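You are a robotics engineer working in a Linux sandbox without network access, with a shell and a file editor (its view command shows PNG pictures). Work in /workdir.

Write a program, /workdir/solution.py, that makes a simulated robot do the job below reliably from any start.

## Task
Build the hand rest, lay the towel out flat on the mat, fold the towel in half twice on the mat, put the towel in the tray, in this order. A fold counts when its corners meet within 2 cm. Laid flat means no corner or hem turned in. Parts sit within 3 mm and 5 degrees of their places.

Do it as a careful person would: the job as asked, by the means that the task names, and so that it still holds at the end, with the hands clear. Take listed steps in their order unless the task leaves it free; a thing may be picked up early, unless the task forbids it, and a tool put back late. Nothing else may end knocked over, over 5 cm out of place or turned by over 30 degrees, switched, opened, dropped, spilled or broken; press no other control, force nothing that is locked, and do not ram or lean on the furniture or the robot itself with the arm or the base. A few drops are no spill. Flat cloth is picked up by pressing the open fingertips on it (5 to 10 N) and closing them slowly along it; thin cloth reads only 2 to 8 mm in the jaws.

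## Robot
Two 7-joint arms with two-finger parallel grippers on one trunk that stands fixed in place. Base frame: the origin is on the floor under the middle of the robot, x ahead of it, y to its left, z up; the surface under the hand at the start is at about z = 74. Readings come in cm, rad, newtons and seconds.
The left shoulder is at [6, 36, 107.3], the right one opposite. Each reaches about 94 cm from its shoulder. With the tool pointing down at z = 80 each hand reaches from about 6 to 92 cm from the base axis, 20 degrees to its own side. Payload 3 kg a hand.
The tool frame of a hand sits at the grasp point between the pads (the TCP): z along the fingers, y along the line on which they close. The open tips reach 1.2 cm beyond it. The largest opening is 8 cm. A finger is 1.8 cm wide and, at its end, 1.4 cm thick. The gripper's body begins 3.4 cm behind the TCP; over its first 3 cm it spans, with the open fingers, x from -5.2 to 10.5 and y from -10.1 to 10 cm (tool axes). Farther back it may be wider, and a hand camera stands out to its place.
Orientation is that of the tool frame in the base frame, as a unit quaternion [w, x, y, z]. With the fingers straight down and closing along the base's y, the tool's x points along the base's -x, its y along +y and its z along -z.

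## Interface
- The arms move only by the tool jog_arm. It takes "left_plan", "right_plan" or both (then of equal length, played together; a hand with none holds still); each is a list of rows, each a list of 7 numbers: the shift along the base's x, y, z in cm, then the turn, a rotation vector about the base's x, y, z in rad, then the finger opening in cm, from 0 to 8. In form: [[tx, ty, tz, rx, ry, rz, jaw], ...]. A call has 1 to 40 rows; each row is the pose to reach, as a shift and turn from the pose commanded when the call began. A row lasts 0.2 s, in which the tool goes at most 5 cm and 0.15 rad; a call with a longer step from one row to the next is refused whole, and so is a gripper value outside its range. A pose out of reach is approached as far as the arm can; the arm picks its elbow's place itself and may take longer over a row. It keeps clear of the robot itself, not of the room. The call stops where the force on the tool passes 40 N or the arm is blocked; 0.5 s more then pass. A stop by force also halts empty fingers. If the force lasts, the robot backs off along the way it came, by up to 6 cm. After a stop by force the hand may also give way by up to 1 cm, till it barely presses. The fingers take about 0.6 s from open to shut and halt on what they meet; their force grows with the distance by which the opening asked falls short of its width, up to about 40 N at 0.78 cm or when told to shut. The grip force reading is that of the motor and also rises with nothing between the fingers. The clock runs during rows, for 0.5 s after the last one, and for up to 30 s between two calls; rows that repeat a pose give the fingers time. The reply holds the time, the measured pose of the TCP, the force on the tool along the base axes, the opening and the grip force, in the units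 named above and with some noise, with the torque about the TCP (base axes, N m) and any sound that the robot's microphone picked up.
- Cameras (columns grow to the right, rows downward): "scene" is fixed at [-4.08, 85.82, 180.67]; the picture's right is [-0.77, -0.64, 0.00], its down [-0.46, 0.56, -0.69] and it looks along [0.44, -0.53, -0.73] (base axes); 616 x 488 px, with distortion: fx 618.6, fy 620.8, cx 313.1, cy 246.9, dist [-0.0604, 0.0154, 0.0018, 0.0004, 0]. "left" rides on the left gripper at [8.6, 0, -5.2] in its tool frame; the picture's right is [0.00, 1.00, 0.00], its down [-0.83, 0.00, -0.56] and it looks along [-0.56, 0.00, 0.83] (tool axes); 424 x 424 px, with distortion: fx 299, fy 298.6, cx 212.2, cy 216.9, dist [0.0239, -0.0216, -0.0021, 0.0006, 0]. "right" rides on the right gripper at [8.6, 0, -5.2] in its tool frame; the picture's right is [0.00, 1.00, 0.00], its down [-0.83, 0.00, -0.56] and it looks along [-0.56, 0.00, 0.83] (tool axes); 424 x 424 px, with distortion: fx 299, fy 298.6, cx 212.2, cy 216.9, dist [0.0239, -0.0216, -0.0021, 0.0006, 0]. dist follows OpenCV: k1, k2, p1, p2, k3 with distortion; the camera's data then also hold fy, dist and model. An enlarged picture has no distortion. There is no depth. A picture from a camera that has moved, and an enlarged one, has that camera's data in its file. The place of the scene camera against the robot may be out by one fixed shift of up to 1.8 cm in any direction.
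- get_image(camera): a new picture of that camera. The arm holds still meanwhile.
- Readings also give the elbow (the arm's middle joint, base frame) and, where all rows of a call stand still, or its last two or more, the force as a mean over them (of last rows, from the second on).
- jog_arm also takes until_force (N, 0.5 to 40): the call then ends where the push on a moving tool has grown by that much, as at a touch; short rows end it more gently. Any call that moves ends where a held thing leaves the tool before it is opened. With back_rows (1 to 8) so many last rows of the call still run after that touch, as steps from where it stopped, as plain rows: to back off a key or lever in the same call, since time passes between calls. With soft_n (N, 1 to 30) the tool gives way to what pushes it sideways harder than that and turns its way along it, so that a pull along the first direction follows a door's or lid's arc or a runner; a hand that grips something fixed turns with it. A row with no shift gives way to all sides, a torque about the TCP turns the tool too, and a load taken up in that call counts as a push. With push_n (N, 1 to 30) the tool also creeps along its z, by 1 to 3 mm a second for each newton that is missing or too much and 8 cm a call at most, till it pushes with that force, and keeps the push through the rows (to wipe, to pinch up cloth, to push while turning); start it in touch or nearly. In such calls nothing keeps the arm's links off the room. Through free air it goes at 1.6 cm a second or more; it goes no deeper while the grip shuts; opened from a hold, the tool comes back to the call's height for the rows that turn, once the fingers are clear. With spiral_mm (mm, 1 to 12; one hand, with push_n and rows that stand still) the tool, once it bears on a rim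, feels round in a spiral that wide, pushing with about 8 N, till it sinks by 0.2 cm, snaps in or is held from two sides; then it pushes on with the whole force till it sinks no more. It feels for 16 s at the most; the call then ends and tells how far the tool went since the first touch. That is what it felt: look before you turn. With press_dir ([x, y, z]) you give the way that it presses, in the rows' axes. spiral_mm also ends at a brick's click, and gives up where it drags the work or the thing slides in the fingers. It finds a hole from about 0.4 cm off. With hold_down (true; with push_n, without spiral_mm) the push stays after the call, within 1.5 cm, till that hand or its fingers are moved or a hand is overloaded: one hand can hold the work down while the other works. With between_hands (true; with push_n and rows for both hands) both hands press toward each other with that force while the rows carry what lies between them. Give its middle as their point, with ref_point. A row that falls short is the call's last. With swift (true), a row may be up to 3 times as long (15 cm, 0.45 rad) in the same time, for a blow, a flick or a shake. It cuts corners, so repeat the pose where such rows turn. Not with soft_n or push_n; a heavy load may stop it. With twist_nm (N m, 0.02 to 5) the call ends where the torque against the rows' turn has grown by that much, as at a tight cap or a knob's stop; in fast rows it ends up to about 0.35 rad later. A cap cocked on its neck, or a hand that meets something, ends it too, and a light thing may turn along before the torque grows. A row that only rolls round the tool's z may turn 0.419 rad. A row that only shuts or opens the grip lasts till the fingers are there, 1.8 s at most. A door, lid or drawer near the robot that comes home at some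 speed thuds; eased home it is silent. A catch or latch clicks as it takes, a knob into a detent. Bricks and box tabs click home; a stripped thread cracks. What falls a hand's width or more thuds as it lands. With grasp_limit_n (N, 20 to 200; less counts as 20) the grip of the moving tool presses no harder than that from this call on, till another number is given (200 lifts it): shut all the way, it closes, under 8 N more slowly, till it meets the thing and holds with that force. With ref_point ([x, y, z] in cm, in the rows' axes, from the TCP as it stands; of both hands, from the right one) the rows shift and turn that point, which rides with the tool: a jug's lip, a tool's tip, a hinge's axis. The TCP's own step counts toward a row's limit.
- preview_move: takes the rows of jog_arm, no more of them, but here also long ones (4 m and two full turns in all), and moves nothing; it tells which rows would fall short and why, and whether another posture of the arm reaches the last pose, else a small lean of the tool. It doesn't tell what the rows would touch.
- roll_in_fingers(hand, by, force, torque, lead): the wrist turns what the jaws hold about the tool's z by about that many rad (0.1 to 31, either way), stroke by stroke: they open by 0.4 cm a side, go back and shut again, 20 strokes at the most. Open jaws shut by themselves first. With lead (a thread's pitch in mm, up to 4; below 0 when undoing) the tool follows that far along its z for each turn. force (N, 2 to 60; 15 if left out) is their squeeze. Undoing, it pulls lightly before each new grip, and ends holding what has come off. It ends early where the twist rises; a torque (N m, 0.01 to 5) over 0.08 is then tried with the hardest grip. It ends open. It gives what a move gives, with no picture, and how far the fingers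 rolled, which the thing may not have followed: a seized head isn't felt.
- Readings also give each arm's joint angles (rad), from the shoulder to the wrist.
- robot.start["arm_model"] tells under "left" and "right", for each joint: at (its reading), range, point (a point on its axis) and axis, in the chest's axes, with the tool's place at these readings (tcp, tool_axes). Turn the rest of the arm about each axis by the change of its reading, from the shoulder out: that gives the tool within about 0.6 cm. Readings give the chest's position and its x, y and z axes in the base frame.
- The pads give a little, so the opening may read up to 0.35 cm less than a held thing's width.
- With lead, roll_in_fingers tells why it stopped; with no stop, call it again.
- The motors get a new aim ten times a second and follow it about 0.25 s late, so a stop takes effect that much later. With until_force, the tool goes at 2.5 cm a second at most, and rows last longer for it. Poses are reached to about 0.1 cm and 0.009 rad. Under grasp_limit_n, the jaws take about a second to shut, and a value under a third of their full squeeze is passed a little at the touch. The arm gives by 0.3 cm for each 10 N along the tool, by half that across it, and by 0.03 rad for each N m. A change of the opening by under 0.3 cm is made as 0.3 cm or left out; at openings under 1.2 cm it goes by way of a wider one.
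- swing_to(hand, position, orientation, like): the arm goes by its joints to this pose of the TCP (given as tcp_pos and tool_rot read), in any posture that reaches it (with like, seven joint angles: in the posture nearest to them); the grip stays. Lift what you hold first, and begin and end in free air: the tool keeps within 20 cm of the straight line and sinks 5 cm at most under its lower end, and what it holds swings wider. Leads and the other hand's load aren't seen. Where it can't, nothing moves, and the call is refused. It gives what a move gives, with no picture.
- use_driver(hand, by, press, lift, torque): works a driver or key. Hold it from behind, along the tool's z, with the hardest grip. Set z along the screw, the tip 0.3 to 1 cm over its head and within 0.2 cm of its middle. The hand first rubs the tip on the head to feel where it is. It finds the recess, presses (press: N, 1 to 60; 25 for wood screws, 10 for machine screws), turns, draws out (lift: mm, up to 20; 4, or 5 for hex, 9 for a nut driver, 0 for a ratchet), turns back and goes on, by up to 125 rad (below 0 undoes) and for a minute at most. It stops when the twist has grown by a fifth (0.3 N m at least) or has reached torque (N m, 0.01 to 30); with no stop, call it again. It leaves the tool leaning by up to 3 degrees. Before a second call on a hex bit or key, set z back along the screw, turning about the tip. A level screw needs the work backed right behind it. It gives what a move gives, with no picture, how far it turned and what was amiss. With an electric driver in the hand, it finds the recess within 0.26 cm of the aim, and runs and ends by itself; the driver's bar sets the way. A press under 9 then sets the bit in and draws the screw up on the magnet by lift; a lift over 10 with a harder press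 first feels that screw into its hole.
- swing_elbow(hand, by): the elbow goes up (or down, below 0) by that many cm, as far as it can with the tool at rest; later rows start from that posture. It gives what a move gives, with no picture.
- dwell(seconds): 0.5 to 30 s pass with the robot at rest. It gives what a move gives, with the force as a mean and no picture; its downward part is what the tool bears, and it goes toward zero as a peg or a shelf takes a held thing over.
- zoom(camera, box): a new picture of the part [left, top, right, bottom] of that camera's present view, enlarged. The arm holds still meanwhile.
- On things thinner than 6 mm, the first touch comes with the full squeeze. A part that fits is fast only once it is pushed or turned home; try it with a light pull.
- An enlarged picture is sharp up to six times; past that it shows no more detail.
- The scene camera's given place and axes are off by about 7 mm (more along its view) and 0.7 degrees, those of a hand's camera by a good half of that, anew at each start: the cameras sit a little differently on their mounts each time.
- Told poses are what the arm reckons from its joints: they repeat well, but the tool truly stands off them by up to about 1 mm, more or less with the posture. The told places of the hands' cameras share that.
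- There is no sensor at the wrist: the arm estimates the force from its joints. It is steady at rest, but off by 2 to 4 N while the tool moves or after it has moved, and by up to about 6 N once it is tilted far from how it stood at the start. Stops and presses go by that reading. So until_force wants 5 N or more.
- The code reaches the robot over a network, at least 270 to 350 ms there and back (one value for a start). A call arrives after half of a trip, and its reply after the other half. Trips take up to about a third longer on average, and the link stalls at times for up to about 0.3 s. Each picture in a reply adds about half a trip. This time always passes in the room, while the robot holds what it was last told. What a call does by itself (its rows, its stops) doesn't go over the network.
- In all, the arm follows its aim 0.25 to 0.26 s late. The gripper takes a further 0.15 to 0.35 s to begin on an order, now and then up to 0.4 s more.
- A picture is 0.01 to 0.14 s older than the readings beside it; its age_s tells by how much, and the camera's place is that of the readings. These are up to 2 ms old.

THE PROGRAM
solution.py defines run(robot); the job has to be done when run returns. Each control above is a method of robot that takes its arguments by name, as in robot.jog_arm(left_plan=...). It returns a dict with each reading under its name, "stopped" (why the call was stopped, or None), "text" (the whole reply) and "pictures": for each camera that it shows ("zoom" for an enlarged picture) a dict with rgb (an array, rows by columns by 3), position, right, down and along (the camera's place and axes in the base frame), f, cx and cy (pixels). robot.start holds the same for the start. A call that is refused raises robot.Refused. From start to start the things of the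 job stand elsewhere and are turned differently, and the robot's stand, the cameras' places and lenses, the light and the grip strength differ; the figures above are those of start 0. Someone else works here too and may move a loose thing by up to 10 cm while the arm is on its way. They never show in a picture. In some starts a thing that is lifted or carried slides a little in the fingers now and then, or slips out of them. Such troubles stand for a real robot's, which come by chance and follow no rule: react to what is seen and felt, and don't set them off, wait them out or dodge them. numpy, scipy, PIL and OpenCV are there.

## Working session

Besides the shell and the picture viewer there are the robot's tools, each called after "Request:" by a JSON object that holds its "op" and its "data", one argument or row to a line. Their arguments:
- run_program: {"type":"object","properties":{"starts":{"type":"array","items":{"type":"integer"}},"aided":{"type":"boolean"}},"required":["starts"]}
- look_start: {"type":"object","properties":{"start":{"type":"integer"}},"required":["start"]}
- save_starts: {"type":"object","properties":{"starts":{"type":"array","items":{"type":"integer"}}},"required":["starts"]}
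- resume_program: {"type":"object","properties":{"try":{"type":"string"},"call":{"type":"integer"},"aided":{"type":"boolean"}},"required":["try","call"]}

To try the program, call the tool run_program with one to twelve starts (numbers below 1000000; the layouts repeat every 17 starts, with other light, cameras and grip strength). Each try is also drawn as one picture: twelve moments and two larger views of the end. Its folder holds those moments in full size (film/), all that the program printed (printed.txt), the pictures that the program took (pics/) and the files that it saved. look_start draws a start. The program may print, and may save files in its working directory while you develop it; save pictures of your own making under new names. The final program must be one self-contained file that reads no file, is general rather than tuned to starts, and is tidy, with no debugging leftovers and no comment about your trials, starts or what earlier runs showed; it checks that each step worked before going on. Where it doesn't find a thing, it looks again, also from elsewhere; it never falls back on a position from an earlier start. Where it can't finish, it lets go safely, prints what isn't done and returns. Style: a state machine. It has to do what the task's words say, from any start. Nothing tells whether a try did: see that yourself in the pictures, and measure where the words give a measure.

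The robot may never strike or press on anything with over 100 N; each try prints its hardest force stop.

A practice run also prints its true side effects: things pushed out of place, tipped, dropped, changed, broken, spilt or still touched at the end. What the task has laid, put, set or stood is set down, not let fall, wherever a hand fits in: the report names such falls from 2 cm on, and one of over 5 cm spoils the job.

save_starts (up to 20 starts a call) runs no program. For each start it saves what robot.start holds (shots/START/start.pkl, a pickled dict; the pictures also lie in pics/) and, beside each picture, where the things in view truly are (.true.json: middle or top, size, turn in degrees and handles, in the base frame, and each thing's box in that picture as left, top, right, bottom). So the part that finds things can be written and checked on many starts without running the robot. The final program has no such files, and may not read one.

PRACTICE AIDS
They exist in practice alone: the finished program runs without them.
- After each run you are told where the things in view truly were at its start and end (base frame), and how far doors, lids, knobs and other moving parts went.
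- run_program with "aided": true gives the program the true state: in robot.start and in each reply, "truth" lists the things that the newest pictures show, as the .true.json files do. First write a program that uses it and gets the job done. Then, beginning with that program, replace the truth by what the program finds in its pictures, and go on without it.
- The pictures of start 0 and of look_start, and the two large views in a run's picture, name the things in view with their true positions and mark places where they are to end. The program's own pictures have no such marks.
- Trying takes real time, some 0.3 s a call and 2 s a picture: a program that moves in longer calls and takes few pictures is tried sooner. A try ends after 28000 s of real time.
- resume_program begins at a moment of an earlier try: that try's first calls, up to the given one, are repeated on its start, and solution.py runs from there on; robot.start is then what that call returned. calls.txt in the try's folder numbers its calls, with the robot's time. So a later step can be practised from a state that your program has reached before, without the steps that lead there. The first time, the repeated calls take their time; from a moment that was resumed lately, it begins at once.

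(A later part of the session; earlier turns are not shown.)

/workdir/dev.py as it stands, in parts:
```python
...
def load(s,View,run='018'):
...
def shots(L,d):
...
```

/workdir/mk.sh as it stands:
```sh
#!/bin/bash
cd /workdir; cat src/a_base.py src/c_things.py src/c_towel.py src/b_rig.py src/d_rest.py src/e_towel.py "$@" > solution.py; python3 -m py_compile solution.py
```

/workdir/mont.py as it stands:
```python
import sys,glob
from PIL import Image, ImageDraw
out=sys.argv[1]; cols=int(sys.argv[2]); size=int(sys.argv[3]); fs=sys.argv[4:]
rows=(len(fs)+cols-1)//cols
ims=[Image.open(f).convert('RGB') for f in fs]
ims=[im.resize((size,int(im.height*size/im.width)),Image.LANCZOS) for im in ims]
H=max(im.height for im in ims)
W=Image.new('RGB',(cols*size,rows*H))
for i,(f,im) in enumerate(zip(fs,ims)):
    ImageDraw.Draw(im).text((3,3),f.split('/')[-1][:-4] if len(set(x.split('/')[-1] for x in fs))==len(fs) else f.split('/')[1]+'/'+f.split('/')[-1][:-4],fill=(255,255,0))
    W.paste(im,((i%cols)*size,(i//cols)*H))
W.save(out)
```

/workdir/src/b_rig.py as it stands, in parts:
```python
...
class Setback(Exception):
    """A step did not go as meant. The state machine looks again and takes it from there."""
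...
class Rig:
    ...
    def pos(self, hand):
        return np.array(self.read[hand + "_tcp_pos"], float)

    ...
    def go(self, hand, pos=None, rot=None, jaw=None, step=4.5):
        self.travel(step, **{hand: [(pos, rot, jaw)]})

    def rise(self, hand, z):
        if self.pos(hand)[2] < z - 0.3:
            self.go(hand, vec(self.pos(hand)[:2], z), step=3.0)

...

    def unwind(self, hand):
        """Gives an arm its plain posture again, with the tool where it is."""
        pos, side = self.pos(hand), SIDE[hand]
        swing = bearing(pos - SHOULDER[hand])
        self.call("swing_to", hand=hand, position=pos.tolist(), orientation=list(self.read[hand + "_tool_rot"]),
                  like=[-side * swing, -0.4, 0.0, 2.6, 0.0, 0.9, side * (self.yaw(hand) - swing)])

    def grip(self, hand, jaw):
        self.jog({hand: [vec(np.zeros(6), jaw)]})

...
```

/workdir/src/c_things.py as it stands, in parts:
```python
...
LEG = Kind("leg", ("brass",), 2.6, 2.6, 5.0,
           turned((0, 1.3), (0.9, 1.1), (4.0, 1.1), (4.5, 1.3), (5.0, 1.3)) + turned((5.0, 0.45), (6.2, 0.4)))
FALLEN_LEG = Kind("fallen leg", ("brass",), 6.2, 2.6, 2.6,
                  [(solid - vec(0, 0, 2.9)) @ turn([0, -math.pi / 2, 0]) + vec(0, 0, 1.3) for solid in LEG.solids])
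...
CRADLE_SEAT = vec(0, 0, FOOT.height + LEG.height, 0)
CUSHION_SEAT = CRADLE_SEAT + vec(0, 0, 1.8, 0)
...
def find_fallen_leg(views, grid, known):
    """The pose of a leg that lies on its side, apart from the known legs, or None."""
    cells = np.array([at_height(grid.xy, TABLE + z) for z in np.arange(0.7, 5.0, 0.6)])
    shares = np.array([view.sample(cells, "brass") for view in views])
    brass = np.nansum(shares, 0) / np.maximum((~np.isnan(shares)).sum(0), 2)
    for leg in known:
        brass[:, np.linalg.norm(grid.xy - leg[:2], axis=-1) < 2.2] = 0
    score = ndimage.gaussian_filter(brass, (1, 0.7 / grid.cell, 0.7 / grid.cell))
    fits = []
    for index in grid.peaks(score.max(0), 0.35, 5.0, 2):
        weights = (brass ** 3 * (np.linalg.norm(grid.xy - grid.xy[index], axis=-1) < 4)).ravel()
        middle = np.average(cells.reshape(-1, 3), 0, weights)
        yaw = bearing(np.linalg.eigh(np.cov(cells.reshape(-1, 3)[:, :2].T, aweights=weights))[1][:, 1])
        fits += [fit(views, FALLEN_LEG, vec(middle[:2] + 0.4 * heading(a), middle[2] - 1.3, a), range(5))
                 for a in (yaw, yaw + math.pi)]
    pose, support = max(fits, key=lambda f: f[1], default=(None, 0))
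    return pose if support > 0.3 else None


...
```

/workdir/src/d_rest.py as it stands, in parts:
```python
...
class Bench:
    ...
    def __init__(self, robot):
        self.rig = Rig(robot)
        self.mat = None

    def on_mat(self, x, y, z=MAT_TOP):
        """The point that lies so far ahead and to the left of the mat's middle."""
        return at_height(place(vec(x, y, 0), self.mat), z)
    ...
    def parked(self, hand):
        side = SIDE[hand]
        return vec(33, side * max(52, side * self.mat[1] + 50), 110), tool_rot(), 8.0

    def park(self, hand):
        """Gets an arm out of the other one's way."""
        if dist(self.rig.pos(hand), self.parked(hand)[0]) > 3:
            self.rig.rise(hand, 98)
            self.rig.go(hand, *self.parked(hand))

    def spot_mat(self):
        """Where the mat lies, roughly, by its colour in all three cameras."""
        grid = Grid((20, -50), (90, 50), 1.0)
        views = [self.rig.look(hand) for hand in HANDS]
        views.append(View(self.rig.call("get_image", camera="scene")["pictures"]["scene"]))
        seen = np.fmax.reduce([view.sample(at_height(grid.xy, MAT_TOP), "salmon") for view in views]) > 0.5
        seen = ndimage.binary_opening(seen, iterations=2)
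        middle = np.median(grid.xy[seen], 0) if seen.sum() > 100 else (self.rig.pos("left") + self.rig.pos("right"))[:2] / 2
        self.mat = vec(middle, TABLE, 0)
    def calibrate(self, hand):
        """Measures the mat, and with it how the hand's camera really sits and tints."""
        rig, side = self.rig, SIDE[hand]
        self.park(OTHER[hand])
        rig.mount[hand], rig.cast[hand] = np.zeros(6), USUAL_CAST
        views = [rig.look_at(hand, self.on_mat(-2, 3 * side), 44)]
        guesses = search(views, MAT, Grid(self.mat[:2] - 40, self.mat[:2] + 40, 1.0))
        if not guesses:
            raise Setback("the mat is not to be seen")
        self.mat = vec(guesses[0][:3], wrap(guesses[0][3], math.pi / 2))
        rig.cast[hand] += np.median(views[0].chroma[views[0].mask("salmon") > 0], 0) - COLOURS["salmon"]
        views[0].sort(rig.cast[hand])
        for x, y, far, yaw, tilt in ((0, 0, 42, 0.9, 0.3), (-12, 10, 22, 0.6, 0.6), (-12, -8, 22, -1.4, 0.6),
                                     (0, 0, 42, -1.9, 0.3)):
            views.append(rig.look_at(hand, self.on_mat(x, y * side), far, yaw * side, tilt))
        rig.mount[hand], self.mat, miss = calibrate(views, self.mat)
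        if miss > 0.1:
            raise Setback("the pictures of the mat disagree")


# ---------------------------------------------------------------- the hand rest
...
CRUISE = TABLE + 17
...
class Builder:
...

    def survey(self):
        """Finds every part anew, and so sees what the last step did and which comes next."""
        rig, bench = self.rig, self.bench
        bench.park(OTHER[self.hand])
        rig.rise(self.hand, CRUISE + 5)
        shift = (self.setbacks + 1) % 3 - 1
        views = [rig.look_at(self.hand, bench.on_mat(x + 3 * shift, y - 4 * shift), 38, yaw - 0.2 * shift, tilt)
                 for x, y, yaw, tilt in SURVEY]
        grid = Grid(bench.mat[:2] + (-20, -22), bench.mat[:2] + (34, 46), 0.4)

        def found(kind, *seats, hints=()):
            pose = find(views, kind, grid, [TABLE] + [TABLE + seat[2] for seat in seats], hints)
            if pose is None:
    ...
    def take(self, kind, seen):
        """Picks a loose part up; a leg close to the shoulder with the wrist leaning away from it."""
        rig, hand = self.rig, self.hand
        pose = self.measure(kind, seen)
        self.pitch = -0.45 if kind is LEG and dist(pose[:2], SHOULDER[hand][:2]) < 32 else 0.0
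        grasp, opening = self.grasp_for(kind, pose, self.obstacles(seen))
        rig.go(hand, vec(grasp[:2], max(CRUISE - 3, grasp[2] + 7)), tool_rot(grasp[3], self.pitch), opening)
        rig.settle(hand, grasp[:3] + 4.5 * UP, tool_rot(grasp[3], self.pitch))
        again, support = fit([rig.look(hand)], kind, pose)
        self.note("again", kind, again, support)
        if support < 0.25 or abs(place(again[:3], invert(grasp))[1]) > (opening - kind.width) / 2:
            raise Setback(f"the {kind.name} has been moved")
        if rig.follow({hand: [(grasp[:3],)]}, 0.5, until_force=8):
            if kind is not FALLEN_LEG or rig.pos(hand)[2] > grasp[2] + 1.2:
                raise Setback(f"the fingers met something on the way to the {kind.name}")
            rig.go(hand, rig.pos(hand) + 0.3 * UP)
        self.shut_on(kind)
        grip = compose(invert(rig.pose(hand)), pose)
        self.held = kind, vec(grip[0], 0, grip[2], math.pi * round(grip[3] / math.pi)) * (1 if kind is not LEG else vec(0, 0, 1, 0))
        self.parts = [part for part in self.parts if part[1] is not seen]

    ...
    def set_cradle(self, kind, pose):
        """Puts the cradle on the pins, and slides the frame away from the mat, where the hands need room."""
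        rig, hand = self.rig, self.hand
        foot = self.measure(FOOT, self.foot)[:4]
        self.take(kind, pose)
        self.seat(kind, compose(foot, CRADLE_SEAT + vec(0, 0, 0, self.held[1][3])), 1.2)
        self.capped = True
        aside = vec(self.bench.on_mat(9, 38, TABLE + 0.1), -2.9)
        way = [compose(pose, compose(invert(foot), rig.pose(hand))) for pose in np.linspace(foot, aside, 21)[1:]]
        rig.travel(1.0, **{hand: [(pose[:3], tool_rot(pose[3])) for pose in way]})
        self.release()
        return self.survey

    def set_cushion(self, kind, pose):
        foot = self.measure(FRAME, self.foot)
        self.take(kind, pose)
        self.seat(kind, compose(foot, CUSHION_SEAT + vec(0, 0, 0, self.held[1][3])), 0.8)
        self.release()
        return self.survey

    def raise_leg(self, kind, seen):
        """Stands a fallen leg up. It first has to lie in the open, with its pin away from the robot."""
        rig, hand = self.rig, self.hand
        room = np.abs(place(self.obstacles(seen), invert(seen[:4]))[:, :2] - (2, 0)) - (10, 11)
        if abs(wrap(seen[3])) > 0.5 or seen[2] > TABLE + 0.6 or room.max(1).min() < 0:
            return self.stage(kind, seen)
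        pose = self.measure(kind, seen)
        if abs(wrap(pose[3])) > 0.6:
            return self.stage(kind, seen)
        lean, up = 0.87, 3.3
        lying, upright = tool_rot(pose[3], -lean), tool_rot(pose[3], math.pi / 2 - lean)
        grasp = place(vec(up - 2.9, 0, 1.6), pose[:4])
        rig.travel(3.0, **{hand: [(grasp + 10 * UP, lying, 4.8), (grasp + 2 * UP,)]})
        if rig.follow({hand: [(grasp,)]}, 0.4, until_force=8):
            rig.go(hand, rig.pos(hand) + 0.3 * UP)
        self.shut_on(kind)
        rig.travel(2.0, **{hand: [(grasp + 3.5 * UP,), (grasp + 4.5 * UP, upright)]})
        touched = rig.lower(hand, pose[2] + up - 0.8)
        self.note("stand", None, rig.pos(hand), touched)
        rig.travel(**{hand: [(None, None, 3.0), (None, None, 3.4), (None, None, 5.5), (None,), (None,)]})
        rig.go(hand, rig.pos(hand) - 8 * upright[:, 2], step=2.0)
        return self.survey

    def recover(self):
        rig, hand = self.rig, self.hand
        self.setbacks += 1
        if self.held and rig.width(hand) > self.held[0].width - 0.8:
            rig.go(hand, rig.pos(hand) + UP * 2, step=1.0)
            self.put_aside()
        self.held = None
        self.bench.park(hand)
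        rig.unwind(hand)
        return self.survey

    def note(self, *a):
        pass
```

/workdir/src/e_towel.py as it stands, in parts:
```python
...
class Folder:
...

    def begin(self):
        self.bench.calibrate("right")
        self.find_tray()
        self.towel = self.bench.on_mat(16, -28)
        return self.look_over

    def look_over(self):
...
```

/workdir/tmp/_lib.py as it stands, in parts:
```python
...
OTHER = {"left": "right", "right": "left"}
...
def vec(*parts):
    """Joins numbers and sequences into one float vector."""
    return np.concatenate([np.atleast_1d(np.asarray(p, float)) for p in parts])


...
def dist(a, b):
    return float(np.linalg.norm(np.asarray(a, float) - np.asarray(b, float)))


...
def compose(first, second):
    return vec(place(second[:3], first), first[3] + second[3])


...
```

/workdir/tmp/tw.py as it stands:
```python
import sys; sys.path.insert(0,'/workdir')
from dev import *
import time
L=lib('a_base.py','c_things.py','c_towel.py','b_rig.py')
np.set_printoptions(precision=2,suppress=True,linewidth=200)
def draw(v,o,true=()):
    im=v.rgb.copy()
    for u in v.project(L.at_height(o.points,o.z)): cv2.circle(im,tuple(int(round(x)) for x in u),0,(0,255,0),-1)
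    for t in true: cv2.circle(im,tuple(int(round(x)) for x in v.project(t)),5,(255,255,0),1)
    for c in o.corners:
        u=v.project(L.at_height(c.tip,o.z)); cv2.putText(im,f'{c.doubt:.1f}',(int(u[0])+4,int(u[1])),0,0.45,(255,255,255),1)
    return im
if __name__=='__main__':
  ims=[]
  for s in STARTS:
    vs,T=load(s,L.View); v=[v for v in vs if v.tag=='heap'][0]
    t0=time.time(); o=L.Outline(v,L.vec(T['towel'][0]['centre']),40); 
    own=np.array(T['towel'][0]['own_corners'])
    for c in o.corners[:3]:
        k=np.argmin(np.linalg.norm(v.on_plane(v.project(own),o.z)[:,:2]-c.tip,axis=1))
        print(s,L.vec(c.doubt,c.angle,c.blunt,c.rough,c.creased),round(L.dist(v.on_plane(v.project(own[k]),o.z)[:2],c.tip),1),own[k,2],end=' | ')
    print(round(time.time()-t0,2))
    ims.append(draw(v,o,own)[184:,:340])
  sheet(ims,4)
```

```bash
cd /workdir && cat exp/f2.py; cat tmp/d2.py; cat tmp/fv.py tmp/sv.py; cat runs/029_start1/log.txt | cut -c1-200; cat runs/029_start1/printed.txt
```

```text
V={}
def setup(robot,mat,tray):
    bench=Bench(robot); bench.mat=vec(mat,74,0); rig=bench.rig; D=Dev(rig); f=Folder(bench); f.tray=vec(tray[:2],74,tray[2]); f.towel=bench.on_mat(-8,0); f.note=D.tnote
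    return bench,rig,D,f
def own(D): return np.array(D.towel()['own_corners'])
def run(robot):
    bench,rig,D,f=setup(robot,(53.5,-2.6),(46.6,-34.2,-0.02))
    o=Outline(rig.look('right'),f.towel,40); C=own(D)
    left=np.flatnonzero(C[:,1]>C[:,1].mean()); c4,c3=left[np.argsort(C[left,2])]
    right=np.flatnonzero(C[:,1]<C[:,1].mean()); c1,c2=right[np.argsort(C[right,2])]
    def rep(t):
        rig.look('left'); C=own(D); print(t,'w',rig.width('left'),*[(C[k]-C[c1]).round(1) for k in (c2,c3,c4)])
    P,share=[((3.2,0.4,0.8,7),0.5),((6,0.4,0.8,7),0.5),((3.4,0.4,0.8,7),0.35),((4.5,0.4,0.7,10),0.4)][int(time.time()//100)%4]
    print(P,share)
    nr,fr,fl,nl=(c.tip for c in o.quad())
    L,R=nl+(fl-nl)*share,nr+(fr-nr)*share; along=unit(R-L); bench.park('right')
    f.pinch('left',vec(L,MAT_TOP+LAYER),along,bearing(along)+math.pi/2,Pinch(*P,1.6,0.2)); rep('pinched')
    start,yaw,goal=rig.pos('left'),rig.yaw('left'),vec(R-(P[0]-1.5)*along,MAT_TOP+4.4)
    f.carry(2.0,left=[(start+(goal-start)*s+UP*h*dist(start,goal),leaning(along,lean)@tool_rot(yaw)) for s,h,lean in ARC]); rep('over')
    f.let_go(HANDS,3.5,2*along); rep('end')
    rot=tool_rot(bearing(along)); a=vec((nr+fr)/2-along*11,MAT_TOP+1.2+2.0); b=a+vec(along*10,0)
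    rig.travel(3.0,left=[(a+UP*6,rot,6.0),(a+UP*2,)]); rig.go('left',a,step=1.0); F=rig.force('left'); rig.go('left',b,step=1.0); print(F,rig.force('left'))
    rig.go('left',b+UP*12-vec(along*8,0)); rep('ironed')
import sys; sys.path.insert(0,'/workdir/tmp')
from tw import *
for st in (1,6,8,9,10,13,15):
    S=shots(L,f'027_start{st}')
    a=[s for s in S if s['state']=='check_once'][-1]; b=[s for s in S if s['state']=='check_twice'][-1]
    va,vb=a.view(),b.view(); oa=L.Outline(va,va.on_plane(va.c,74.6),40,74.8); ob=L.Outline(vb,vb.on_plane(vb.c,74.6),40,75.3)
    nr,fr,fl,nl=[c.tip for c in oa.quad()]; n=L.across(L.unit(fr-nr))
    q=np.array([c.tip for c in ob.quad()]); own=np.array([t for t in b['truth'] if t['name']=='towel'][0]['own_corners']); own=own[np.argsort(own[:,2])]
    t=(ob.points-nr)@L.unit(fr-nr); d=(ob.points-nr)@n
    print(st,'len',L.sides(oa.quad())[[1,3]],'quad',(q-nr)@n,'fold',np.array([d[abs(t-x)<1].max() for x in (2.5,7,12)]),'edge',np.array([d[abs(t-x)<1].min() for x in (2.5,7,12)]),'own',(own[:,:2]-nr)@n)
import sys; sys.path.insert(0,'/workdir'); sys.path.insert(0,'/workdir/tmp')
from tw import *
# fv.py cols size states run... : crops round the towel
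cols=int(sys.argv[1]); size=int(sys.argv[2]); states=sys.argv[3].split(','); ims=[]
for run in sys.argv[4:]:
    S=shots(L,run)
    for i,s in enumerate(S):
        if s['state'] in states and (i+1==len(S) or S[i+1]['state']!=s['state']):
            v=s.view(); t=[t for t in s['truth'] or [] if t['name']=='towel'][0]
            c=np.array(t['corners']); u=v.project(c); m=(u.min(0)+u.max(0))/2; h=np.ptp(u,axis=0).max()/2+14; k=size/(2*h)
            im=cv2.warpAffine(v.rgb,np.array([[k,0,size/2-k*m[0]],[0,k,size/2-k*m[1]]]),(size,size),flags=cv2.INTER_CUBIC)
            for p in v.project(np.array(t['own_corners'])): cv2.circle(im,tuple(int(x) for x in (p-m)*k+size/2),2,(0,255,0),-1)
            cv2.putText(im,f"{run[9:]}:{s['n']} {s['state'][6:]}",(3,14),0,0.5,(255,255,0),1); ims.append(im)
sheet(ims,cols)
import sys; sys.path.insert(0,'/workdir'); sys.path.insert(0,'/workdir/tmp')
from tw import *
# sv.py cols size run:n,n,n ... : plain pictures by call number (nearest)
cols=int(sys.argv[1]); size=int(sys.argv[2]); ims=[]
for a in sys.argv[3:]:
    run,ns=a.split(':'); S=shots(L,run)
    for n in map(int,ns.split(',')):
        s=min(S,key=lambda s:abs(s['n']-n)); im=cv2.resize(pic(s['file'])['rgb'],(size,size),interpolation=cv2.INTER_AREA)
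        cv2.putText(im,f"{run[9:]}:{s['n']} {s['state']}",(3,14),0,0.5,(255,255,0),1); ims.append(im)
sheet(ims,cols)
  7 pinched  [44.79  7.34 77.19] ('left', 0.82, 22.5) 
(6, 0.4, 0.8, 7) 0.5
pinched w 0.82 [-0.3  0.5  1.4] [ 1.8 28.7  2. ] [ 2.4 28.2  1.2]
over w 0.78 [-0.3  0.5  1.4] [-0.1  5.8  5.1] [0.6 6.5 3.4]
end w 3.53 [-0.5  0.5  0.5] [-0.2 -0.8  1.4] [0.2 1.4 2. ]
[-0.3 -0.2  1.2] [-1.1  2.   0.5]
ironed w 6.03 [-0.5  0.1  0.5] [-0.1 -1.9  0.9] [ 0.3 -1.6  1.9]
```

```bash
cd /workdir && for r in runs/027_start*; do echo $r; tail -n +1 $r/printed.txt | cut -c1-220; done
```

```text
runs/027_start1
{'edge': 1}
SETBACK 34 stopped in row 24 (left hand): the force on the to
SETBACK 36 stopped in row 5 (left hand): the force on the too
end None 210 420 286 
check_once [-0.4  0.3  1.4] [-0.7  0.   1.2]
check_twice [-0.6  0.3  0.7] [ 0.1 -0.2  1.5] [1.  2.8 1.9] max 3.1
check_stowed [-2.2 -1.3  1.6] [-2.4 -1.2  2.2] [-1.   1.4  2.3] max 3.0
end None 373 863 836 be lo li tr re lt tp lo lo li tr re li tr re lt tp lo lo fo co ft ct st cs
runs/027_start10
{'edge': 0}
end None 181 386 265 
check_once [-0.6 -0.1  1.4] [-1.2 -0.6  0.9]
check_twice [-0.8 -0.2  1. ] [-0.2  0.   1.4] [0.2 1.5 1.9] max 2.0
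check_stowed [-1.  -0.2  0.9] [-0.6  0.1  1.4] [-0.6  1.3  1.9] max 1.6
end None 294 689 630 be lo li tr re lo lo tp lo lo fo co ft ct st cs
runs/027_start12
{'edge': 0}
end None 192 394 271 
SETBACK 216 stopped in row 2 (right hand): the held thing left
SETBACK 242 the pinch did not take the cloth
SETBACK 271 stopped in row 6 (right hand): the held thing left
end UNFINISHED 338 742 687 be lo li re lo li tr re re lo li tr re lt re lo li tr re lt tp tr re lt tp lo
runs/027_start13
{'edge': 1}
end None 190 393 265 
check_once [-0.5  0.2  1.3] [-0.7 -0.1  0.7]
check_twice [-0.6  0.2  0.8] [0.  0.6 1.3] [-0.2  2.3  1.8] max 2.3
check_stowed [ 0.1 -0.5  0.7] [ 0.  -0.2  1.2] [-0.8  1.8  1.4] max 2.5
end None 300 706 651 be lo li tr re lo lo tp lo lo fo co ft ct st cs
runs/027_start15
{'edge': 3}
SETBACK 31 the cradle has been moved
SETBACK 134 the leg does not go into its place
SETBACK 190 stopped in row 4 (left hand): the held thing left 
SETBACK 227 the cushion is not to be seen
end None 327 674 440 
check_once [-0.1  0.3  0.6] [-0.5 -0.4  0.9]
check_twice [-0.1  0.3  0.5] [ 0.2 -0.2  1.2] [-0.3  2.1  1.6] max 2.4
check_stowed [ 0.4 -0.3  0.5] [-0.6 -0.3  0.8] [-2.1  2.9  1.8] max 4.1
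end None 429 962 805 be lo li tr re lt tp lo lo fo co ft ct st cs
runs/027_start3
{'edge': 1}
SETBACK 30 the cushion has been moved
SETBACK 136 stopped in row 5 (left hand): the held thing left 
SETBACK 195 the cradle does not go into its place
end None 268 546 363 
SETBACK 302 stopped in row 2 (left hand): the held thing left 
SETBACK 330 the pinch did not take the cloth
SETBACK 404 stopped in row 6 (left hand): the arm was blocked 
check_once [-0.6  0.   1.5] [-0.4  0.2  1.2]
end UNFINISHED 438 1006 877 be lo li tr re re lo li tr re re lo li tr re lt tp lo lo tp lo re lo fo co ft
runs/027_start4
{'edge': 3}
end None 186 384 268 
check_once [-0.3  0.   1.4] [-0.6 -0.2  1.6]
SETBACK 336 the first fold is not true
end UNFINISHED 364 856 814 be lo li tr re lt tp lo lo tp lo lo tp lo lo tp lo lo fo co re lo li tr re lt
runs/027_start5
{'edge': 3}
end None 184 364 245 
check_once [-0.9  0.2  1.1] [-0.1 -0.1  1.8]
end UNFINISHED 349 797 777 be lo li tr re lt tp tr re lt tp lo lo li tr re li tr re lt tp lo lo fo co ft
runs/027_start6
{'edge': 0}
SETBACK 168 the cushion has been moved
end None 210 417 268 
SETBACK 265 the pinch did not take the cloth
check_once [-0.8  0.2  1.7] [-0.4 -0.1  1.6]
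check_twice [-1.2  0.1  0.5] [-0.5 -0.5  0.8] [-0.1  1.1  2.2] max 1.6
check_stowed [-0.9  0.1  0.5] [-0.6 -0.3  0.9] [0.  1.6 2.2] max 2.0
end None 358 835 787 be lo li tr re lt tp tr re re lo li tr re lt tp lo lo fo co ft ct st cs
runs/027_start7
{'edge': 3}
SETBACK 86 stopped in row 9 (left hand): the held thing left 
SETBACK 111 stopped in row 11 (left hand): the held thing left
SETBACK 164 the fingers met something on the way to the fallen
SETBACK 183 the fallen leg is not where it was
SETBACK 210 the fallen leg is not between the fingers
end UNFINISHED 213 430 268 
SETBACK 235 stopped in row 16 (right hand): the held thing lef
SETBACK 374 the pinch did not take the cloth
end UNFINISHED 381 858 860 be lo li tr re lo li tr re lt tp lo lo tp lo lo tp lo lo tp lo lo li tr re re
runs/027_start8
{'edge': 0}
end None 189 396 285 
check_once [-0.5  0.7  1.5] [0.3 0.3 0.5]
check_twice [-0.7  0.7  1.1] [-0.2  3.1  1.2] [ 0.8 -0.1  1.3] max 3.4
check_stowed [-1.2  1.   0.8] [ 0.2 -0.7  0.9] [-1.   3.2  1.3] max 4.1
end None 296 678 605 be lo tp lo lo tp lo lo fo co ft ct st cs
runs/027_start9
{'edge': 1}
SETBACK 143 the cradle does not go into its place
end None 215 491 341 
check_once [-1.2  0.6  1.4] [0.  0.1 1.7]
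check_twice [-1.2  0.6  0.4] [-0.6 -0.6  1. ] [-0.6  1.1  2.1] max 1.7
check_stowed [-0.8 -1.   0.4] [-1.3 -1.   0.9] [-1.4  0.6  1.9] max 1.7
end None 338 842 767 be lo li tr re lt tp lo lo tp lo lo fo co ft ct st cs
```

```bash
cd /workdir && python3 - <<'E'
import json
S=json.load(open('runs/027_start10/shots.json'))
for st in ('check_once','check_twice','check_stowed'):
    s=[s for s in S if s['state']==st][-1]
    print(st,[t for t in s['truth'] if t['name']=='towel'])
print([t for t in S[-1]['truth'] if t['name']!='towel'])
E
ls runs/027_start10 runs/027_start10/film; sed -n 1,60p tmp/tw.py
```

```text
check_once [{'name': 'towel', 'centre': [44.9, 6.8, 74.9], 'corners': [[37.3, 21.2, 75.4], [37.9, -8.2, 76.0], [52.4, -7.9, 75.8], [52.0, 21.6, 75.9]], 'top_z': 76.0, 'own_corners': [[37.3, 21.2, 75.4], [37.9, -8.2, 76.0], [38.5, -8.1, 74.6], [38.5, 21.8, 74.5]], 'lies_open': 0.51}]
check_twice [{'name': 'towel', 'centre': [45.0, -0.6, 75.4], 'corners': [[38.0, 6.7, 75.0], [37.7, -8.3, 75.5], [52.4, -7.9, 75.8], [52.5, 6.3, 74.7]], 'top_z': 77.9, 'own_corners': [[38.3, -8.1, 75.9], [37.7, -8.3, 75.5], [38.5, -8.1, 74.5], [38.7, -6.6, 76.4]], 'lies_open': 0.26}]
check_stowed [{'name': 'towel', 'centre': [48.2, -23.9, 75.6], 'corners': [[41.5, -16.4, 75.6], [40.9, -31.3, 75.6], [55.3, -31.6, 75.6], [55.9, -17.3, 75.0]], 'top_z': 77.6, 'own_corners': [[41.3, -31.0, 76.1], [40.9, -31.3, 75.6], [41.9, -31.1, 74.7], [41.3, -29.8, 76.6]], 'lies_open': 0.26}]
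[{'name': 'hand rest foot', 'centre': [62.6, 45.4, 75.4], 'size': [20.0, 7.5, 2.8], 'yaw': -161.0, 'tilt': 0, 'foot_top_z': [74.0, 76.8]}, {'name': 'hand rest leg', 'centre': [69.0, 47.6, 78.5], 'size': [2.7, 2.6, 6.2], 'yaw': -80.0, 'tilt': 0, 'foot_top_z': [75.4, 81.6]}, {'name': 'hand rest leg', 'centre': [56.2, 43.1, 78.5], 'size': [2.7, 2.6, 6.2], 'yaw': -136.0, 'tilt': 0, 'foot_top_z': [75.4, 81.6]}, {'name': 'hand rest cradle', 'centre': [62.6, 45.4, 81.7], 'size': [20.0, 5.6, 2.6], 'yaw': 19.0, 'tilt': 0, 'foot_top_z': [80.4, 83.0]}, {'name': 'hand rest cushion', 'centre': [62.7, 45.4, 83.7], 'size': [18.6, 4.4, 3.0], 'yaw': 19.0, 'tilt': 0, 'foot_top_z': [82.2, 85.2]}, {'name': 'mat', 'top': [53.5, 7.4, 74.2], 'size': [35.0, 36.0], 'yaw': 90.0}, {'name': 'tray', 'top': [48.2, -23.5, 74.4], 'size': [19.9, 19.9], 'yaw': -89.0}, {'name': 'tray', 'centre': [48.2, -23.5, 75.1], 'size': [20.5, 20.5, 2.2], 'yaw': -89.0, 'tilt': 0, 'foot_top_z': [74.0, 76.2]}]
runs/027_start10:
calls.txt
film
film.png
log.txt
pics
printed.txt
shots.json
solution.py

runs/027_start10/film:
00_0s.png
01_20s.png
02_52s.png
03_96s.png
04_121s.png
05_153s.png
06_206s.png
07_260s.png
08_324s.png
09_453s.png
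10_568s.png
11_702s.png
import sys; sys.path.insert(0,'/workdir')
from dev import *
import time
L=lib('a_base.py','c_things.py','c_towel.py','b_rig.py')
np.set_printoptions(precision=2,suppress=True,linewidth=200)
def draw(v,o,true=()):
    im=v.rgb.copy()
    for u in v.project(L.at_height(o.points,o.z)): cv2.circle(im,tuple(int(round(x)) for x in u),0,(0,255,0),-1)
    for t in true: cv2.circle(im,tuple(int(round(x)) for x in v.project(t)),5,(255,255,0),1)
    for c in o.corners:
        u=v.project(L.at_height(c.tip,o.z)); cv2.putText(im,f'{c.doubt:.1f}',(int(u[0])+4,int(u[1])),0,0.45,(255,255,255),1)
    return im
if __name__=='__main__':
  ims=[]
  for s in STARTS:
    vs,T=load(s,L.View); v=[v for v in vs if v.tag=='heap'][0]
    t0=time.time(); o=L.Outline(v,L.vec(T['towel'][0]['centre']),40); 
    own=np.array(T['towel'][0]['own_corners'])
    for c in o.corners[:3]:
        k=np.argmin(np.linalg.norm(v.on_plane(v.project(own),o.z)[:,:2]-c.tip,axis=1))
        print(s,L.vec(c.doubt,c.angle,c.blunt,c.rough,c.creased),round(L.dist(v.on_plane(v.project(own[k]),o.z)[:2],c.tip),1),own[k,2],end=' | ')
    print(round(time.time()-t0,2))
    ims.append(draw(v,o,own)[184:,:340])
  sheet(ims,4)
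```

```bash
cd /workdir && python3 tmp/fv.py 4 330 check_twice 027_start1 027_start6 027_start8 027_start9 027_start10 027_start13 027_start15
```

```text
(no output)
```

View /workdir/tmp/a.png

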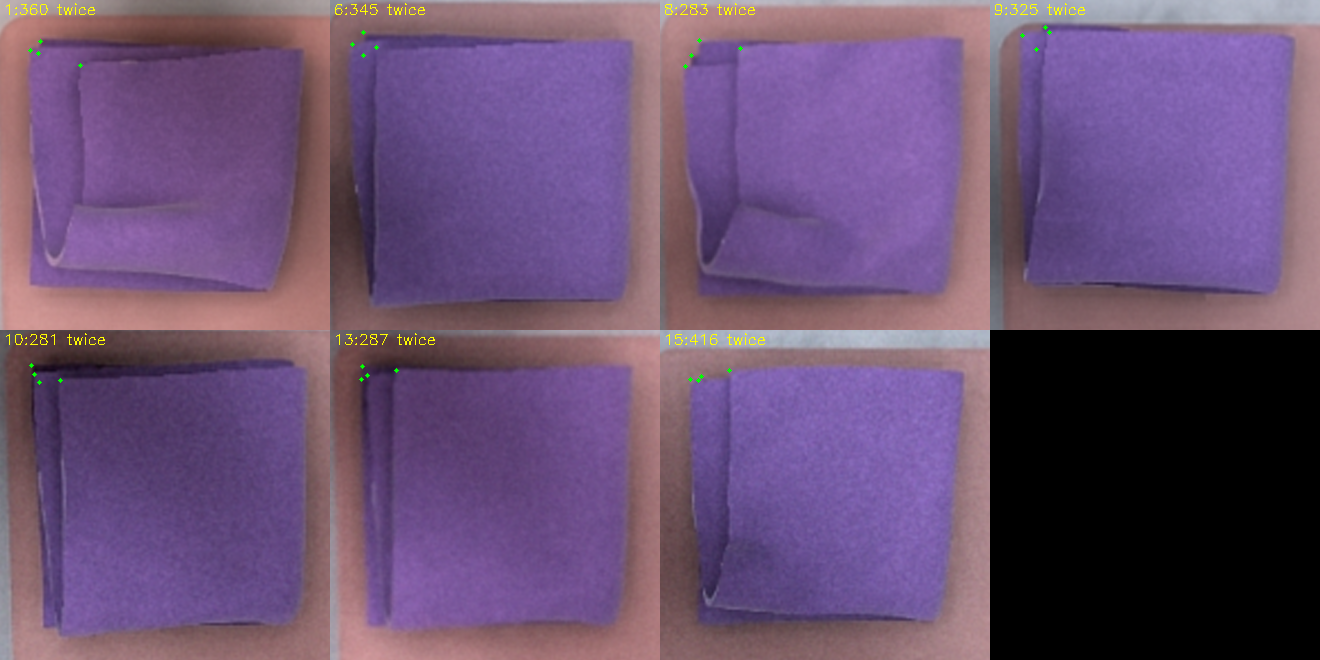

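```bash
cd /workdir && for r in runs/027_start*; do echo $r; grep -B3 '^fold_once' $r/log.txt | grep -v own | cut -c1-130 | grep outline;  grep -A5 '^check_once' $r/log.txt | grep -E 'outline|gaps' | cut -c1-90; done; echo; grep -h -B2 -A1 'pair' runs/027_start*/log.txt | grep outline | awk '$6>0.85' | cut -c1-140
```

```text
runs/027_start1
  330 outline area 888 open 1.0 len  sides [28.8  29.21 29.41 29.47] (d0.8 e0.2) (d1.0 e0.2) (d1.2 e0.2) (d1.6 e0.2)
  348 outline area 462 open 0.51 len  sides [14.92 30.55 14.81 30.06] (d0.8 e0.2) (d1.0 e0
      gaps [-0.4  0.3  1.4] [-0.7  0.   1.2]
runs/027_start10
  250 outline area 892 open 1.0 len  sides [29.45 29.03 29.5  29.62] (d0.7 e0.1) (d0.8 e0.1) (d0.9 e0.1) (d1.5 e0.1)
  268 outline area 463 open 0.51 len  sides [14.81 30.43 15.   30.08] (d0.8 e0.1) (d0.9 e0
      gaps [-0.6 -0.1  1.4] [-1.2 -0.6  0.9]
runs/027_start12
runs/027_start13
  256 outline area 881 open 0.98 len  sides [29.48 29.22 29.13 29.72] (d0.7 e0.2) (d0.8 e0.3) (d0.8 e0.2) (d1.1 e0.0)
  274 outline area 458 open 0.49 len  sides [14.87 29.99 14.94 30.26] (d0.7 e14.4) (d0.8 e
      gaps [-0.5  0.2  1.3] [-0.7 -0.1  0.7]
runs/027_start15
  386 outline area 882 open 1.0 len  sides [29.7  28.9  29.57 29.68] (d0.7 e0.3) (d0.8 e0.1) (d0.8 e0.1) (d1.0 e0.1)
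  404 outline area 452 open 0.52 len  sides [14.57 30.34 14.59 29.76] (d1.0 e0.2) (d1.2 e0
      gaps [-0.1  0.3  0.6] [-0.5 -0.4  0.9]
runs/027_start3
  412 outline area 885 open 1.0 len  sides [29.51 28.85 29.02 29.39] (d0.9 e0.1) (d1.0 e0.2) (d1.2 e0.2) (d1.3 e0.2)
  430 outline area 465 open 0.51 len  sides [15.19 30.45 14.99 30.24] (d0.6 e0.3) (d0.7 e0
      gaps [-0.6  0.   1.5] [-0.4  0.2  1.2]
runs/027_start4
  316 outline area 886 open 1.0 len  sides [29.33 29.18 29.26 29.46] (d0.8 e0.1) (d1.0 e0.1) (d1.1 e0.1) (d1.1 e0.1)
  336 outline area 451 open 0.51 len  sides [14.74 30.63 10.48 30.4 ] (d0.9 e14.4) (d0.9 e
      gaps [-0.3  0.   1.4] [-0.6 -0.2  1.6]
runs/027_start5
  323 outline area 880 open 1.0 len  sides [29.2  28.95 29.36 29.43] (d0.8 e0.2) (d1.0 e0.1) (d1.0 e0.2) (d1.2 e0.0)
  341 outline area 453 open 0.51 len  sides [14.76 30.16 14.8  30.01] (d0.7 e0.3) (d0.8 e1
      gaps [-0.9  0.2  1.1] [-0.1 -0.1  1.8]
runs/027_start6
  315 outline area 880 open 1.0 len  sides [29.57 28.95 29.12 29.29] (d0.7 e0.1) (d0.9 e0.2) (d1.0 e0.1) (d1.1 e0.2)
  333 outline area 453 open 0.5 len  sides [14.98 30.24 14.64 29.86] (d0.7 e0.3) (d0.8 e0.
      gaps [-0.8  0.2  1.7] [-0.4 -0.1  1.6]
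runs/027_start7
runs/027_start8
  252 outline area 879 open 1.0 len  sides [29.41 29.17 29.2  29.52] (d0.7 e0.4) (d0.7 e0.2) (d0.9 e0.1) (d1.0 e0.1)
  270 outline area 458 open 0.52 len  sides [14.97 30.16 14.38 29.83] (d0.9 e14.2) (d1.0 e
      gaps [-0.5  0.7  1.5] [0.3 0.3 0.5]
runs/027_start9
  295 outline area 886 open 1.0 len  sides [29.42 29.51 29.28 28.79] (d0.6 e0.3) (d0.9 e0.2) (d0.9 e0.2) (d1.1 e0.1)
  313 outline area 450 open 0.51 len  sides [15.11 30.23 14.64 29.54] (d0.6 e0.3) (d0.6 e1
      gaps [-1.2  0.6  1.4] [0.  0.1 1.7]

  232 outline area 857 open 0.98 len  sides [29.15 29.62 29.61 28.17] (d0.7 e0.3) (d0.8 e0.2) (d0.8 e0.1) (d1.1 e0.1)
  380 outline area 803 open 0.91 len  sides [29.57 28.03 27.84 26.72] (d0.7 e0.2) (d1.4 e0.3) (d2.8 e2.5) (d6.4 e0.5)
  266 outline area 758 open 0.86 len  sides [29.57 28.18 25.35 27.83] (d1.0 e0.2) (d1.0 e0.1) (d1.8 e1.0) (d5.1 e0.3)
  292 outline area 877 open 1.0 len  sides [29.36 29.48 28.29 28.96] (d0.7 e0.1) (d1.0 e0.1) (d1.2 e0.0) (d1.6 e0.2)
  282 outline area 808 open 0.92 len  sides [27.25 29.05 28.61 28.8 ] (d0.9 e0.2) (d1.0 e0.3) (d1.1 e0.1) (d1.6 e0.2)
  306 outline area 818 open 0.93 len  sides [27.84 28.95 28.78 28.45] (d0.8 e0.2) (d0.9 e0.2) (d1.2 e0.0) (d1.4 e0.2)
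  330 outline area 811 open 0.93 len  sides [27.55 28.93 28.74 28.93] (d1.0 e0.2) (d1.1 e0.2) (d1.3 e0.3) (d1.4 e0.1)
  271 outline area 825 open 0.93 len  sides [29.51 28.43 27.92 29.03] (d0.8 e0.2) (d0.9 e0.1) (d0.9 e0.1) (d3.4 e0.1)
```

```bash
cd /workdir && cat runs/030_start1/printed.txt; ls runs/030_start1/pics runs/029_start1/pics runs/028_start1/pics | head -40; python3 mont.py tmp/a.png 4 330 $(ls runs/030_start1/pics/*zoom*.png) $(ls runs/029_start1/pics/*left*.png | tail -4)
```

```text
before [-0.4  0.3  1.4] [-0.7  0.   1.2] [2.065, 0.517, -1.534, 2.843, 1.574, 0.796, -2.152]
[ 38.45 -16.29  76.19]
after [-0.5  0.3  1.2] [-0.7  0.   1.2] [2.066, 0.454, -1.536, 2.847, 1.56, 0.728, -2.15]
Traceback (most recent call last):
  File "solution.py", line 1601, in run
    bench.park(OTHER[h]); rep('before',h)
                          ~~~^^^^^^^^^^^^
  File "solution.py", line 1599, in rep
    C0=own(D); p=C0[c1 if h=='right' else c4]; rig.look_at(h,p,18,SIDE[h]*-1.2 if 0 else SIDE[h]*-1.3,1.0,p+box((-5,5),(-5,5),(0,2))); C=own(D); print(t,(C[c2]-C[c1]).round(1),(C[c3]-C[c4]).round(1),rig.read[h+'_joint angles'])
                                               ~~~~~~~~~~~^^^^^^^^^^^^^^^^^^^^^^^^^^^^^^^^^^^^^^^^^^^^^^^^^^^^^^^^^^^^^^^^^^^^^^^^^^^
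  File "solution.py", line 739, in look_at
    return self.look(hand, around)
           ~~~~~~~~~^^^^^^^^^^^^^^
  File "solution.py", line 722, in look
    whole = self.robot.start["pictures"][hand]
            ~~~~~~~~~~~~~~~~~~~~~~~~~~~~^^^^^^
KeyError: 'left'
runs/028_start1/pics:
399_right.json
399_right.png
400_right.json
400_right.png
408_left.json
408_left.png
410_left.json
410_left.png
412_left.json
412_left.png
414_left.json
414_left.png
416_left.json
416_left.png
418_left.json
418_left.png
420_left.json
420_left.png
422_left.json
422_left.png
424_left.json
424_left.png

runs/029_start1/pics:
400_right.json
400_right.png
401_right.json
401_right.png
408_left.json
408_left.png
410_left.json
410_left.png
412_left.json
412_left.png
417_left.json
417_left.png

runs/030_start1/pics:
400_right.json
```

View /workdir/tmp/a.png

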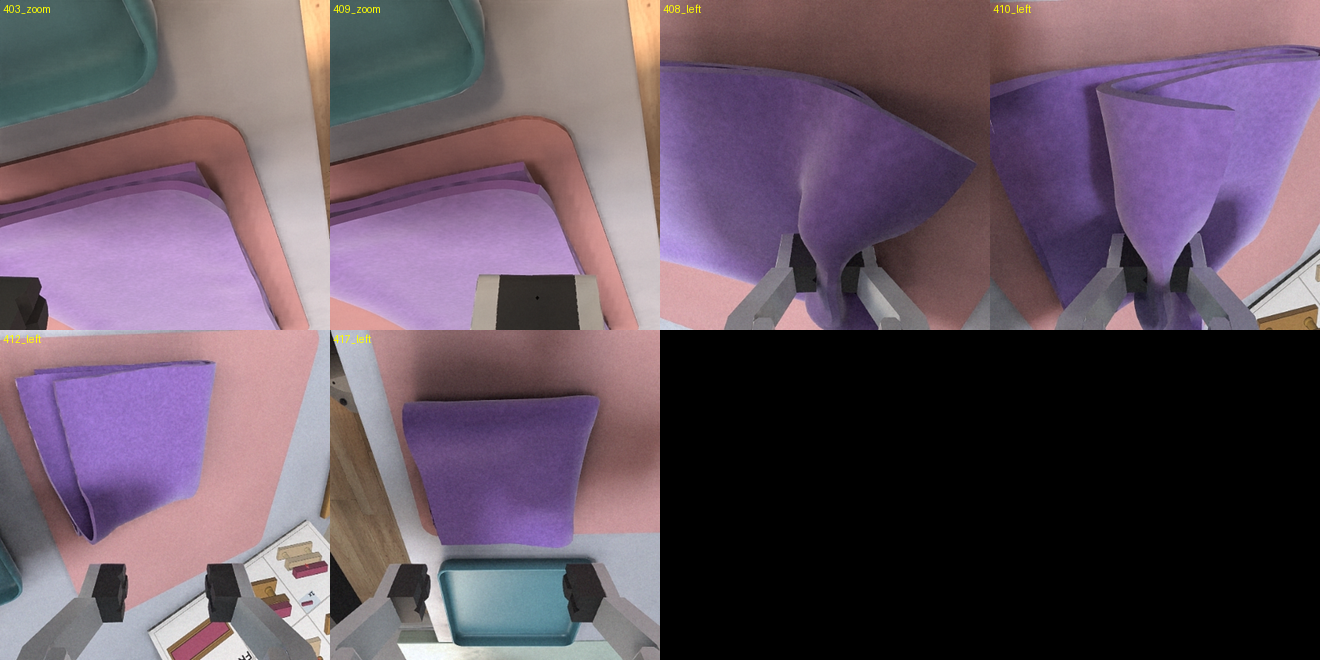

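```bash
cd /workdir && cp -r src src_ctx4 && python3 - <<'E'
import re
def sub(f,a,b,n=1):
    s=open(f).read(); assert s.count(a)>=1,(f,a); open(f,'w').write(s.replace(a,b) if n==0 else s.replace(a,b,n))
# rig
sub('src/b_rig.py','''    def unwind(self, hand):''','''    def drift(self, hand):
        """How far the upper arm has rolled out of its plain posture."""
        return abs(self.read[hand + "_joint angles"][2])

    def unwind(self, hand):''')
f='src/d_rest.py'
sub(f,'''            self.rig.go(hand, *self.parked(hand))
''','''            self.rig.go(hand, *self.parked(hand))
        if self.rig.drift(hand) > 0.45:
            self.rig.unwind(hand)

    def make_way(self, hand):
        """Readies one arm to work alone."""
        self.park(OTHER[hand])
        if self.rig.drift(hand) > 0.8:
            self.park(hand)
''')
sub(f,'''        self.park(OTHER[hand])
        rig.mount[hand], rig.cast''','''        self.make_way(hand)
        rig.mount[hand], rig.cast''')
sub(f,'''        bench.park(OTHER[self.hand])
        rig.rise(self.hand, CRUISE + 5)''','''        bench.make_way(self.hand)
        rig.rise(self.hand, CRUISE + 5)''')
sub(f,'''        self.held = kind, vec(grip[0], 0, grip[2], math.pi * round(grip[3] / math.pi)) * (1 if kind is not LEG else vec(0, 0, 1, 0))
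''','''        facing = math.pi * round(grip[3] / math.pi) if kind is FALLEN_LEG else 0.0
        self.held = kind, vec(0 if kind is LEG else grip[0], 0, grip[2], facing)
''')
sub(f,'compose(foot, CRADLE_SEAT + vec(0, 0, 0, self.held[1][3]))','compose(foot, CRADLE_SEAT)')
sub(f,'compose(foot, CUSHION_SEAT + vec(0, 0, 0, self.held[1][3]))','compose(foot, CUSHION_SEAT)')
sub(f,'''        rig.go(hand, rig.pos(hand) - 8 * upright[:, 2], step=2.0)
''','''        rig.go(hand, rig.pos(hand) - 8 * upright[:, 2], step=2.0)
        self.bench.park(hand)
        rig.unwind(hand)
''')
sub(f,'''        self.bench.park(hand)
        rig.unwind(hand)
        return self.survey

    def note''','''        self.bench.park(hand)
        rig.unwind(hand)
        return self.survey if self.bench.mat_measured else self.begin

    def note''')
sub(f,'''    def survey(self):''','''    def begin(self):
        self.bench.spot_mat()
        self.bench.calibrate(self.hand)
        return self.survey

    def survey(self):''')
sub(f,'''        self.mat = None

''','''        self.mat = None
        self.mat_measured = False

''')
sub(f,'''            raise Setback("the pictures of the mat disagree")
''','''            raise Setback("the pictures of the mat disagree")
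        self.mat_measured = True
''')
sub('src/c_things.py','''    pose, support = max(fits, key=lambda f: f[1], default=(None, 0))
    return pose if support > 0.3 else None''','''    fits = [f for f in fits if all(dist(f[0][:2], leg[:2]) > 2.4 for leg in known)]
    pose, support = max(fits, key=lambda f: f[1], default=(None, 0))
    return pose if support > 0.3 else None''')
E
grep -n "held\[1\]\|self.held" src/d_rest.py; sed -n 1,40p runs/027_start1/log.txt | cut -c1-170; grep -h "cushion is not to be seen" -B12 runs/027_start15/log.txt | cut -c1-170
```

```text
98:        self.held = None
237:        self.held = kind, vec(0 if kind is LEG else grip[0], 0, grip[2], facing)
243:        kind, grip = self.held
263:        self.rig.grip(self.hand, self.held[0].width + 1.4)
264:        self.held = None
278:        kind, on_mat = self.held[0], self.bench.on_mat
364:        if self.held and rig.width(hand) > self.held[0].width - 0.8:
367:        self.held = None
mat [53.46 -2.58 74.    0.  ] [ 0.03  0.11 -0.18 -0.01 -0.    0.  ]
survey 14 19.4
  24 found cushion [55.78 29.79 74.23  1.66 -0.  ]  err [-0.02  0.09  0.23] 0.2 tilt 0
  24 found cradle [46.95 28.71 74.11  1.51 -0.  ]  err [-0.05  0.01  0.11] -0.2 tilt 0
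  24 found foot [64.34 28.54 74.13  1.57  0.  ]  err [-0.06  0.04  0.13] 0.2 tilt 0
  24 found leg [37.2  18.66 74.05  0.    0.  ]  err [-0.1  -0.04  0.05] 0.0 tilt 0
  24 found leg [37.41 34.67 73.98  0.    0.  ]  err [-0.09  0.07 -0.02] -0.0 tilt 0
stage 24 37.2
  26 measure cradle [46.91 28.74 74.    1.52  0.  ] 1.0 err [-0.09  0.04  0.  ] 0.0 tilt 0
  31 again cradle [47.01 28.71 74.    1.52  0.  ] 1.0 err [0.01 0.01 0.  ] -0.0 tilt 0
  33 grip cradle [0. 0. 0.] 5.59 
   STOP 34 stopped in row 24 (left hand): the force on the tool passed its limit at 40 N (the readings are from after the
SETBACK 34 stopped in row 24 (left hand): the force on the tool passed its limit at 40 N (the readings are from after the stop); the commanded pose is now the measured on
recover 34 63.6
   STOP 36 stopped in row 5 (left hand): the force on the tool passed its limit at 40 N (the readings are from after the 
SETBACK 36 stopped in row 5 (left hand): the force on the tool passed its limit at 40 N (the readings are from after the stop); the commanded pose is now the measured one
recover 36 67.2
survey 39 74.5
  49 found cushion [55.78 29.82 74.15  1.67  0.  ]  err [-0.02  0.12  0.15] 0.4 tilt 0
  49 found cradle [49.17 12.19 74.17  3.12  0.  ]  err [-0.03  0.09 -0.03] -0.2 tilt 0
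  49 found foot [64.33 28.55 74.13  1.57  0.  ]  err [-0.07  0.05  0.13] 0.2 tilt 0
  49 found leg [37.2  18.68 74.05  0.    0.  ]  err [-0.1  -0.02  0.05] 0.0 tilt 0
  49 found leg [37.4  34.66 74.01  0.    0.  ]  err [-0.1   0.06  0.01] -0.0 tilt 0
stage 49 93.1
  51 measure cradle [49.16 12.16 74.2   3.12  0.  ] 1.0 err [-0.04  0.06  0.  ] -0.2 tilt 0
  56 again cradle [49.25 12.2  74.2   3.12  0.  ] 1.0 err [0.05 0.1  0.  ] -0.3 tilt 0
  58 grip cradle [0. 0. 0.] 5.59 
survey 62 120.0
  73 found cushion [55.78 29.78 74.18  1.67 -0.  ]  err [-0.02  0.08  0.18] 0.4 tilt 0
  73 found cradle [57.52 -4.47 74.31  1.57 -0.01]  err [ 0.02 -0.07  0.11] 0.1 tilt 0
  73 found foot [64.31 28.5  74.15  1.57  0.01]  err [-0.09 -0.    0.15] 0.1 tilt 0
  73 found leg [37.22 18.63 74.07  0.    0.  ]  err [-0.08 -0.07  0.07] 0.0 tilt 0
  73 found leg [37.43 34.62 73.98  0.    0.  ]  err [-0.07  0.02 -0.02] -0.0 tilt 0
stage 73 138.1
  75 measure cushion [55.71 29.81 74.    1.67  0.  ] 1.0 err [-0.09  0.11  0.  ] 0.4 tilt 0
  78 again cushion [55.81 29.89 74.    1.66  0.  ] 1.0 err [0.01 0.19 0.  ] 0.4 tilt 0
  80 grip cushion [0. 0. 0.] 4.37 
survey 84 168.7
  95 found cushion [46.36 -4.54 74.33  1.57 -0.01]  err [-0.04  0.06  0.13] -0.3 tilt 0
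  95 found cradle [57.52 -4.45 74.27  1.57 -0.  ]  err [ 0.02 -0.05  0.07] 0.2 tilt 0
  203 found leg [69.73 17.26 75.44  0.    0.  ]  err [-0.07  0.06  0.04] -0.0 tilt 0
  203 found fallen leg [46.36 18.86 74.07 -0.02  0.02]  err [-0.34  0.06  0.47] 89.8 tilt 90
raise_leg 203 427.2
  209 measure fallen leg [46.4  18.9  74.   -0.02 -0.02] 0.9 err [-0.3  0.1  0.4] 89.9 tilt 90
  212 grip fallen leg [0. 0. 0.] 2.5 
  214 stand  [46.85 18.87 77.28] True 
survey 216 462.6
   SHORT 218 left n: row 2 (row 2: joint 5, 6 at its end (1 is at the shoulder); short by 2.2 cm and 0.087 rad)
   SHORT 220 left n: row 1 (row 1: joint 5, 6 at its end (1 is at the shoulder); short by 0.5 cm and 0.105 rad)
   SHORT 222 left n: row 1 (row 1: joint 5, 6 at its end (1 is at the shoulder); short by 3.8 cm and 0.122 rad)
   SHORT 224 left n: row 2 (row 2: joint 3, 5, 6 at its end (1 is at the shoulder); short by 1.8 cm and 0.087 rad)
   SHORT 226 left n: row 1 (row 1: joint 3, 5, 6 at its end (1 is at the shoulder); short by 1.3 cm and 0.105 rad)
SETBACK 227 the cushion is not to be seen
```

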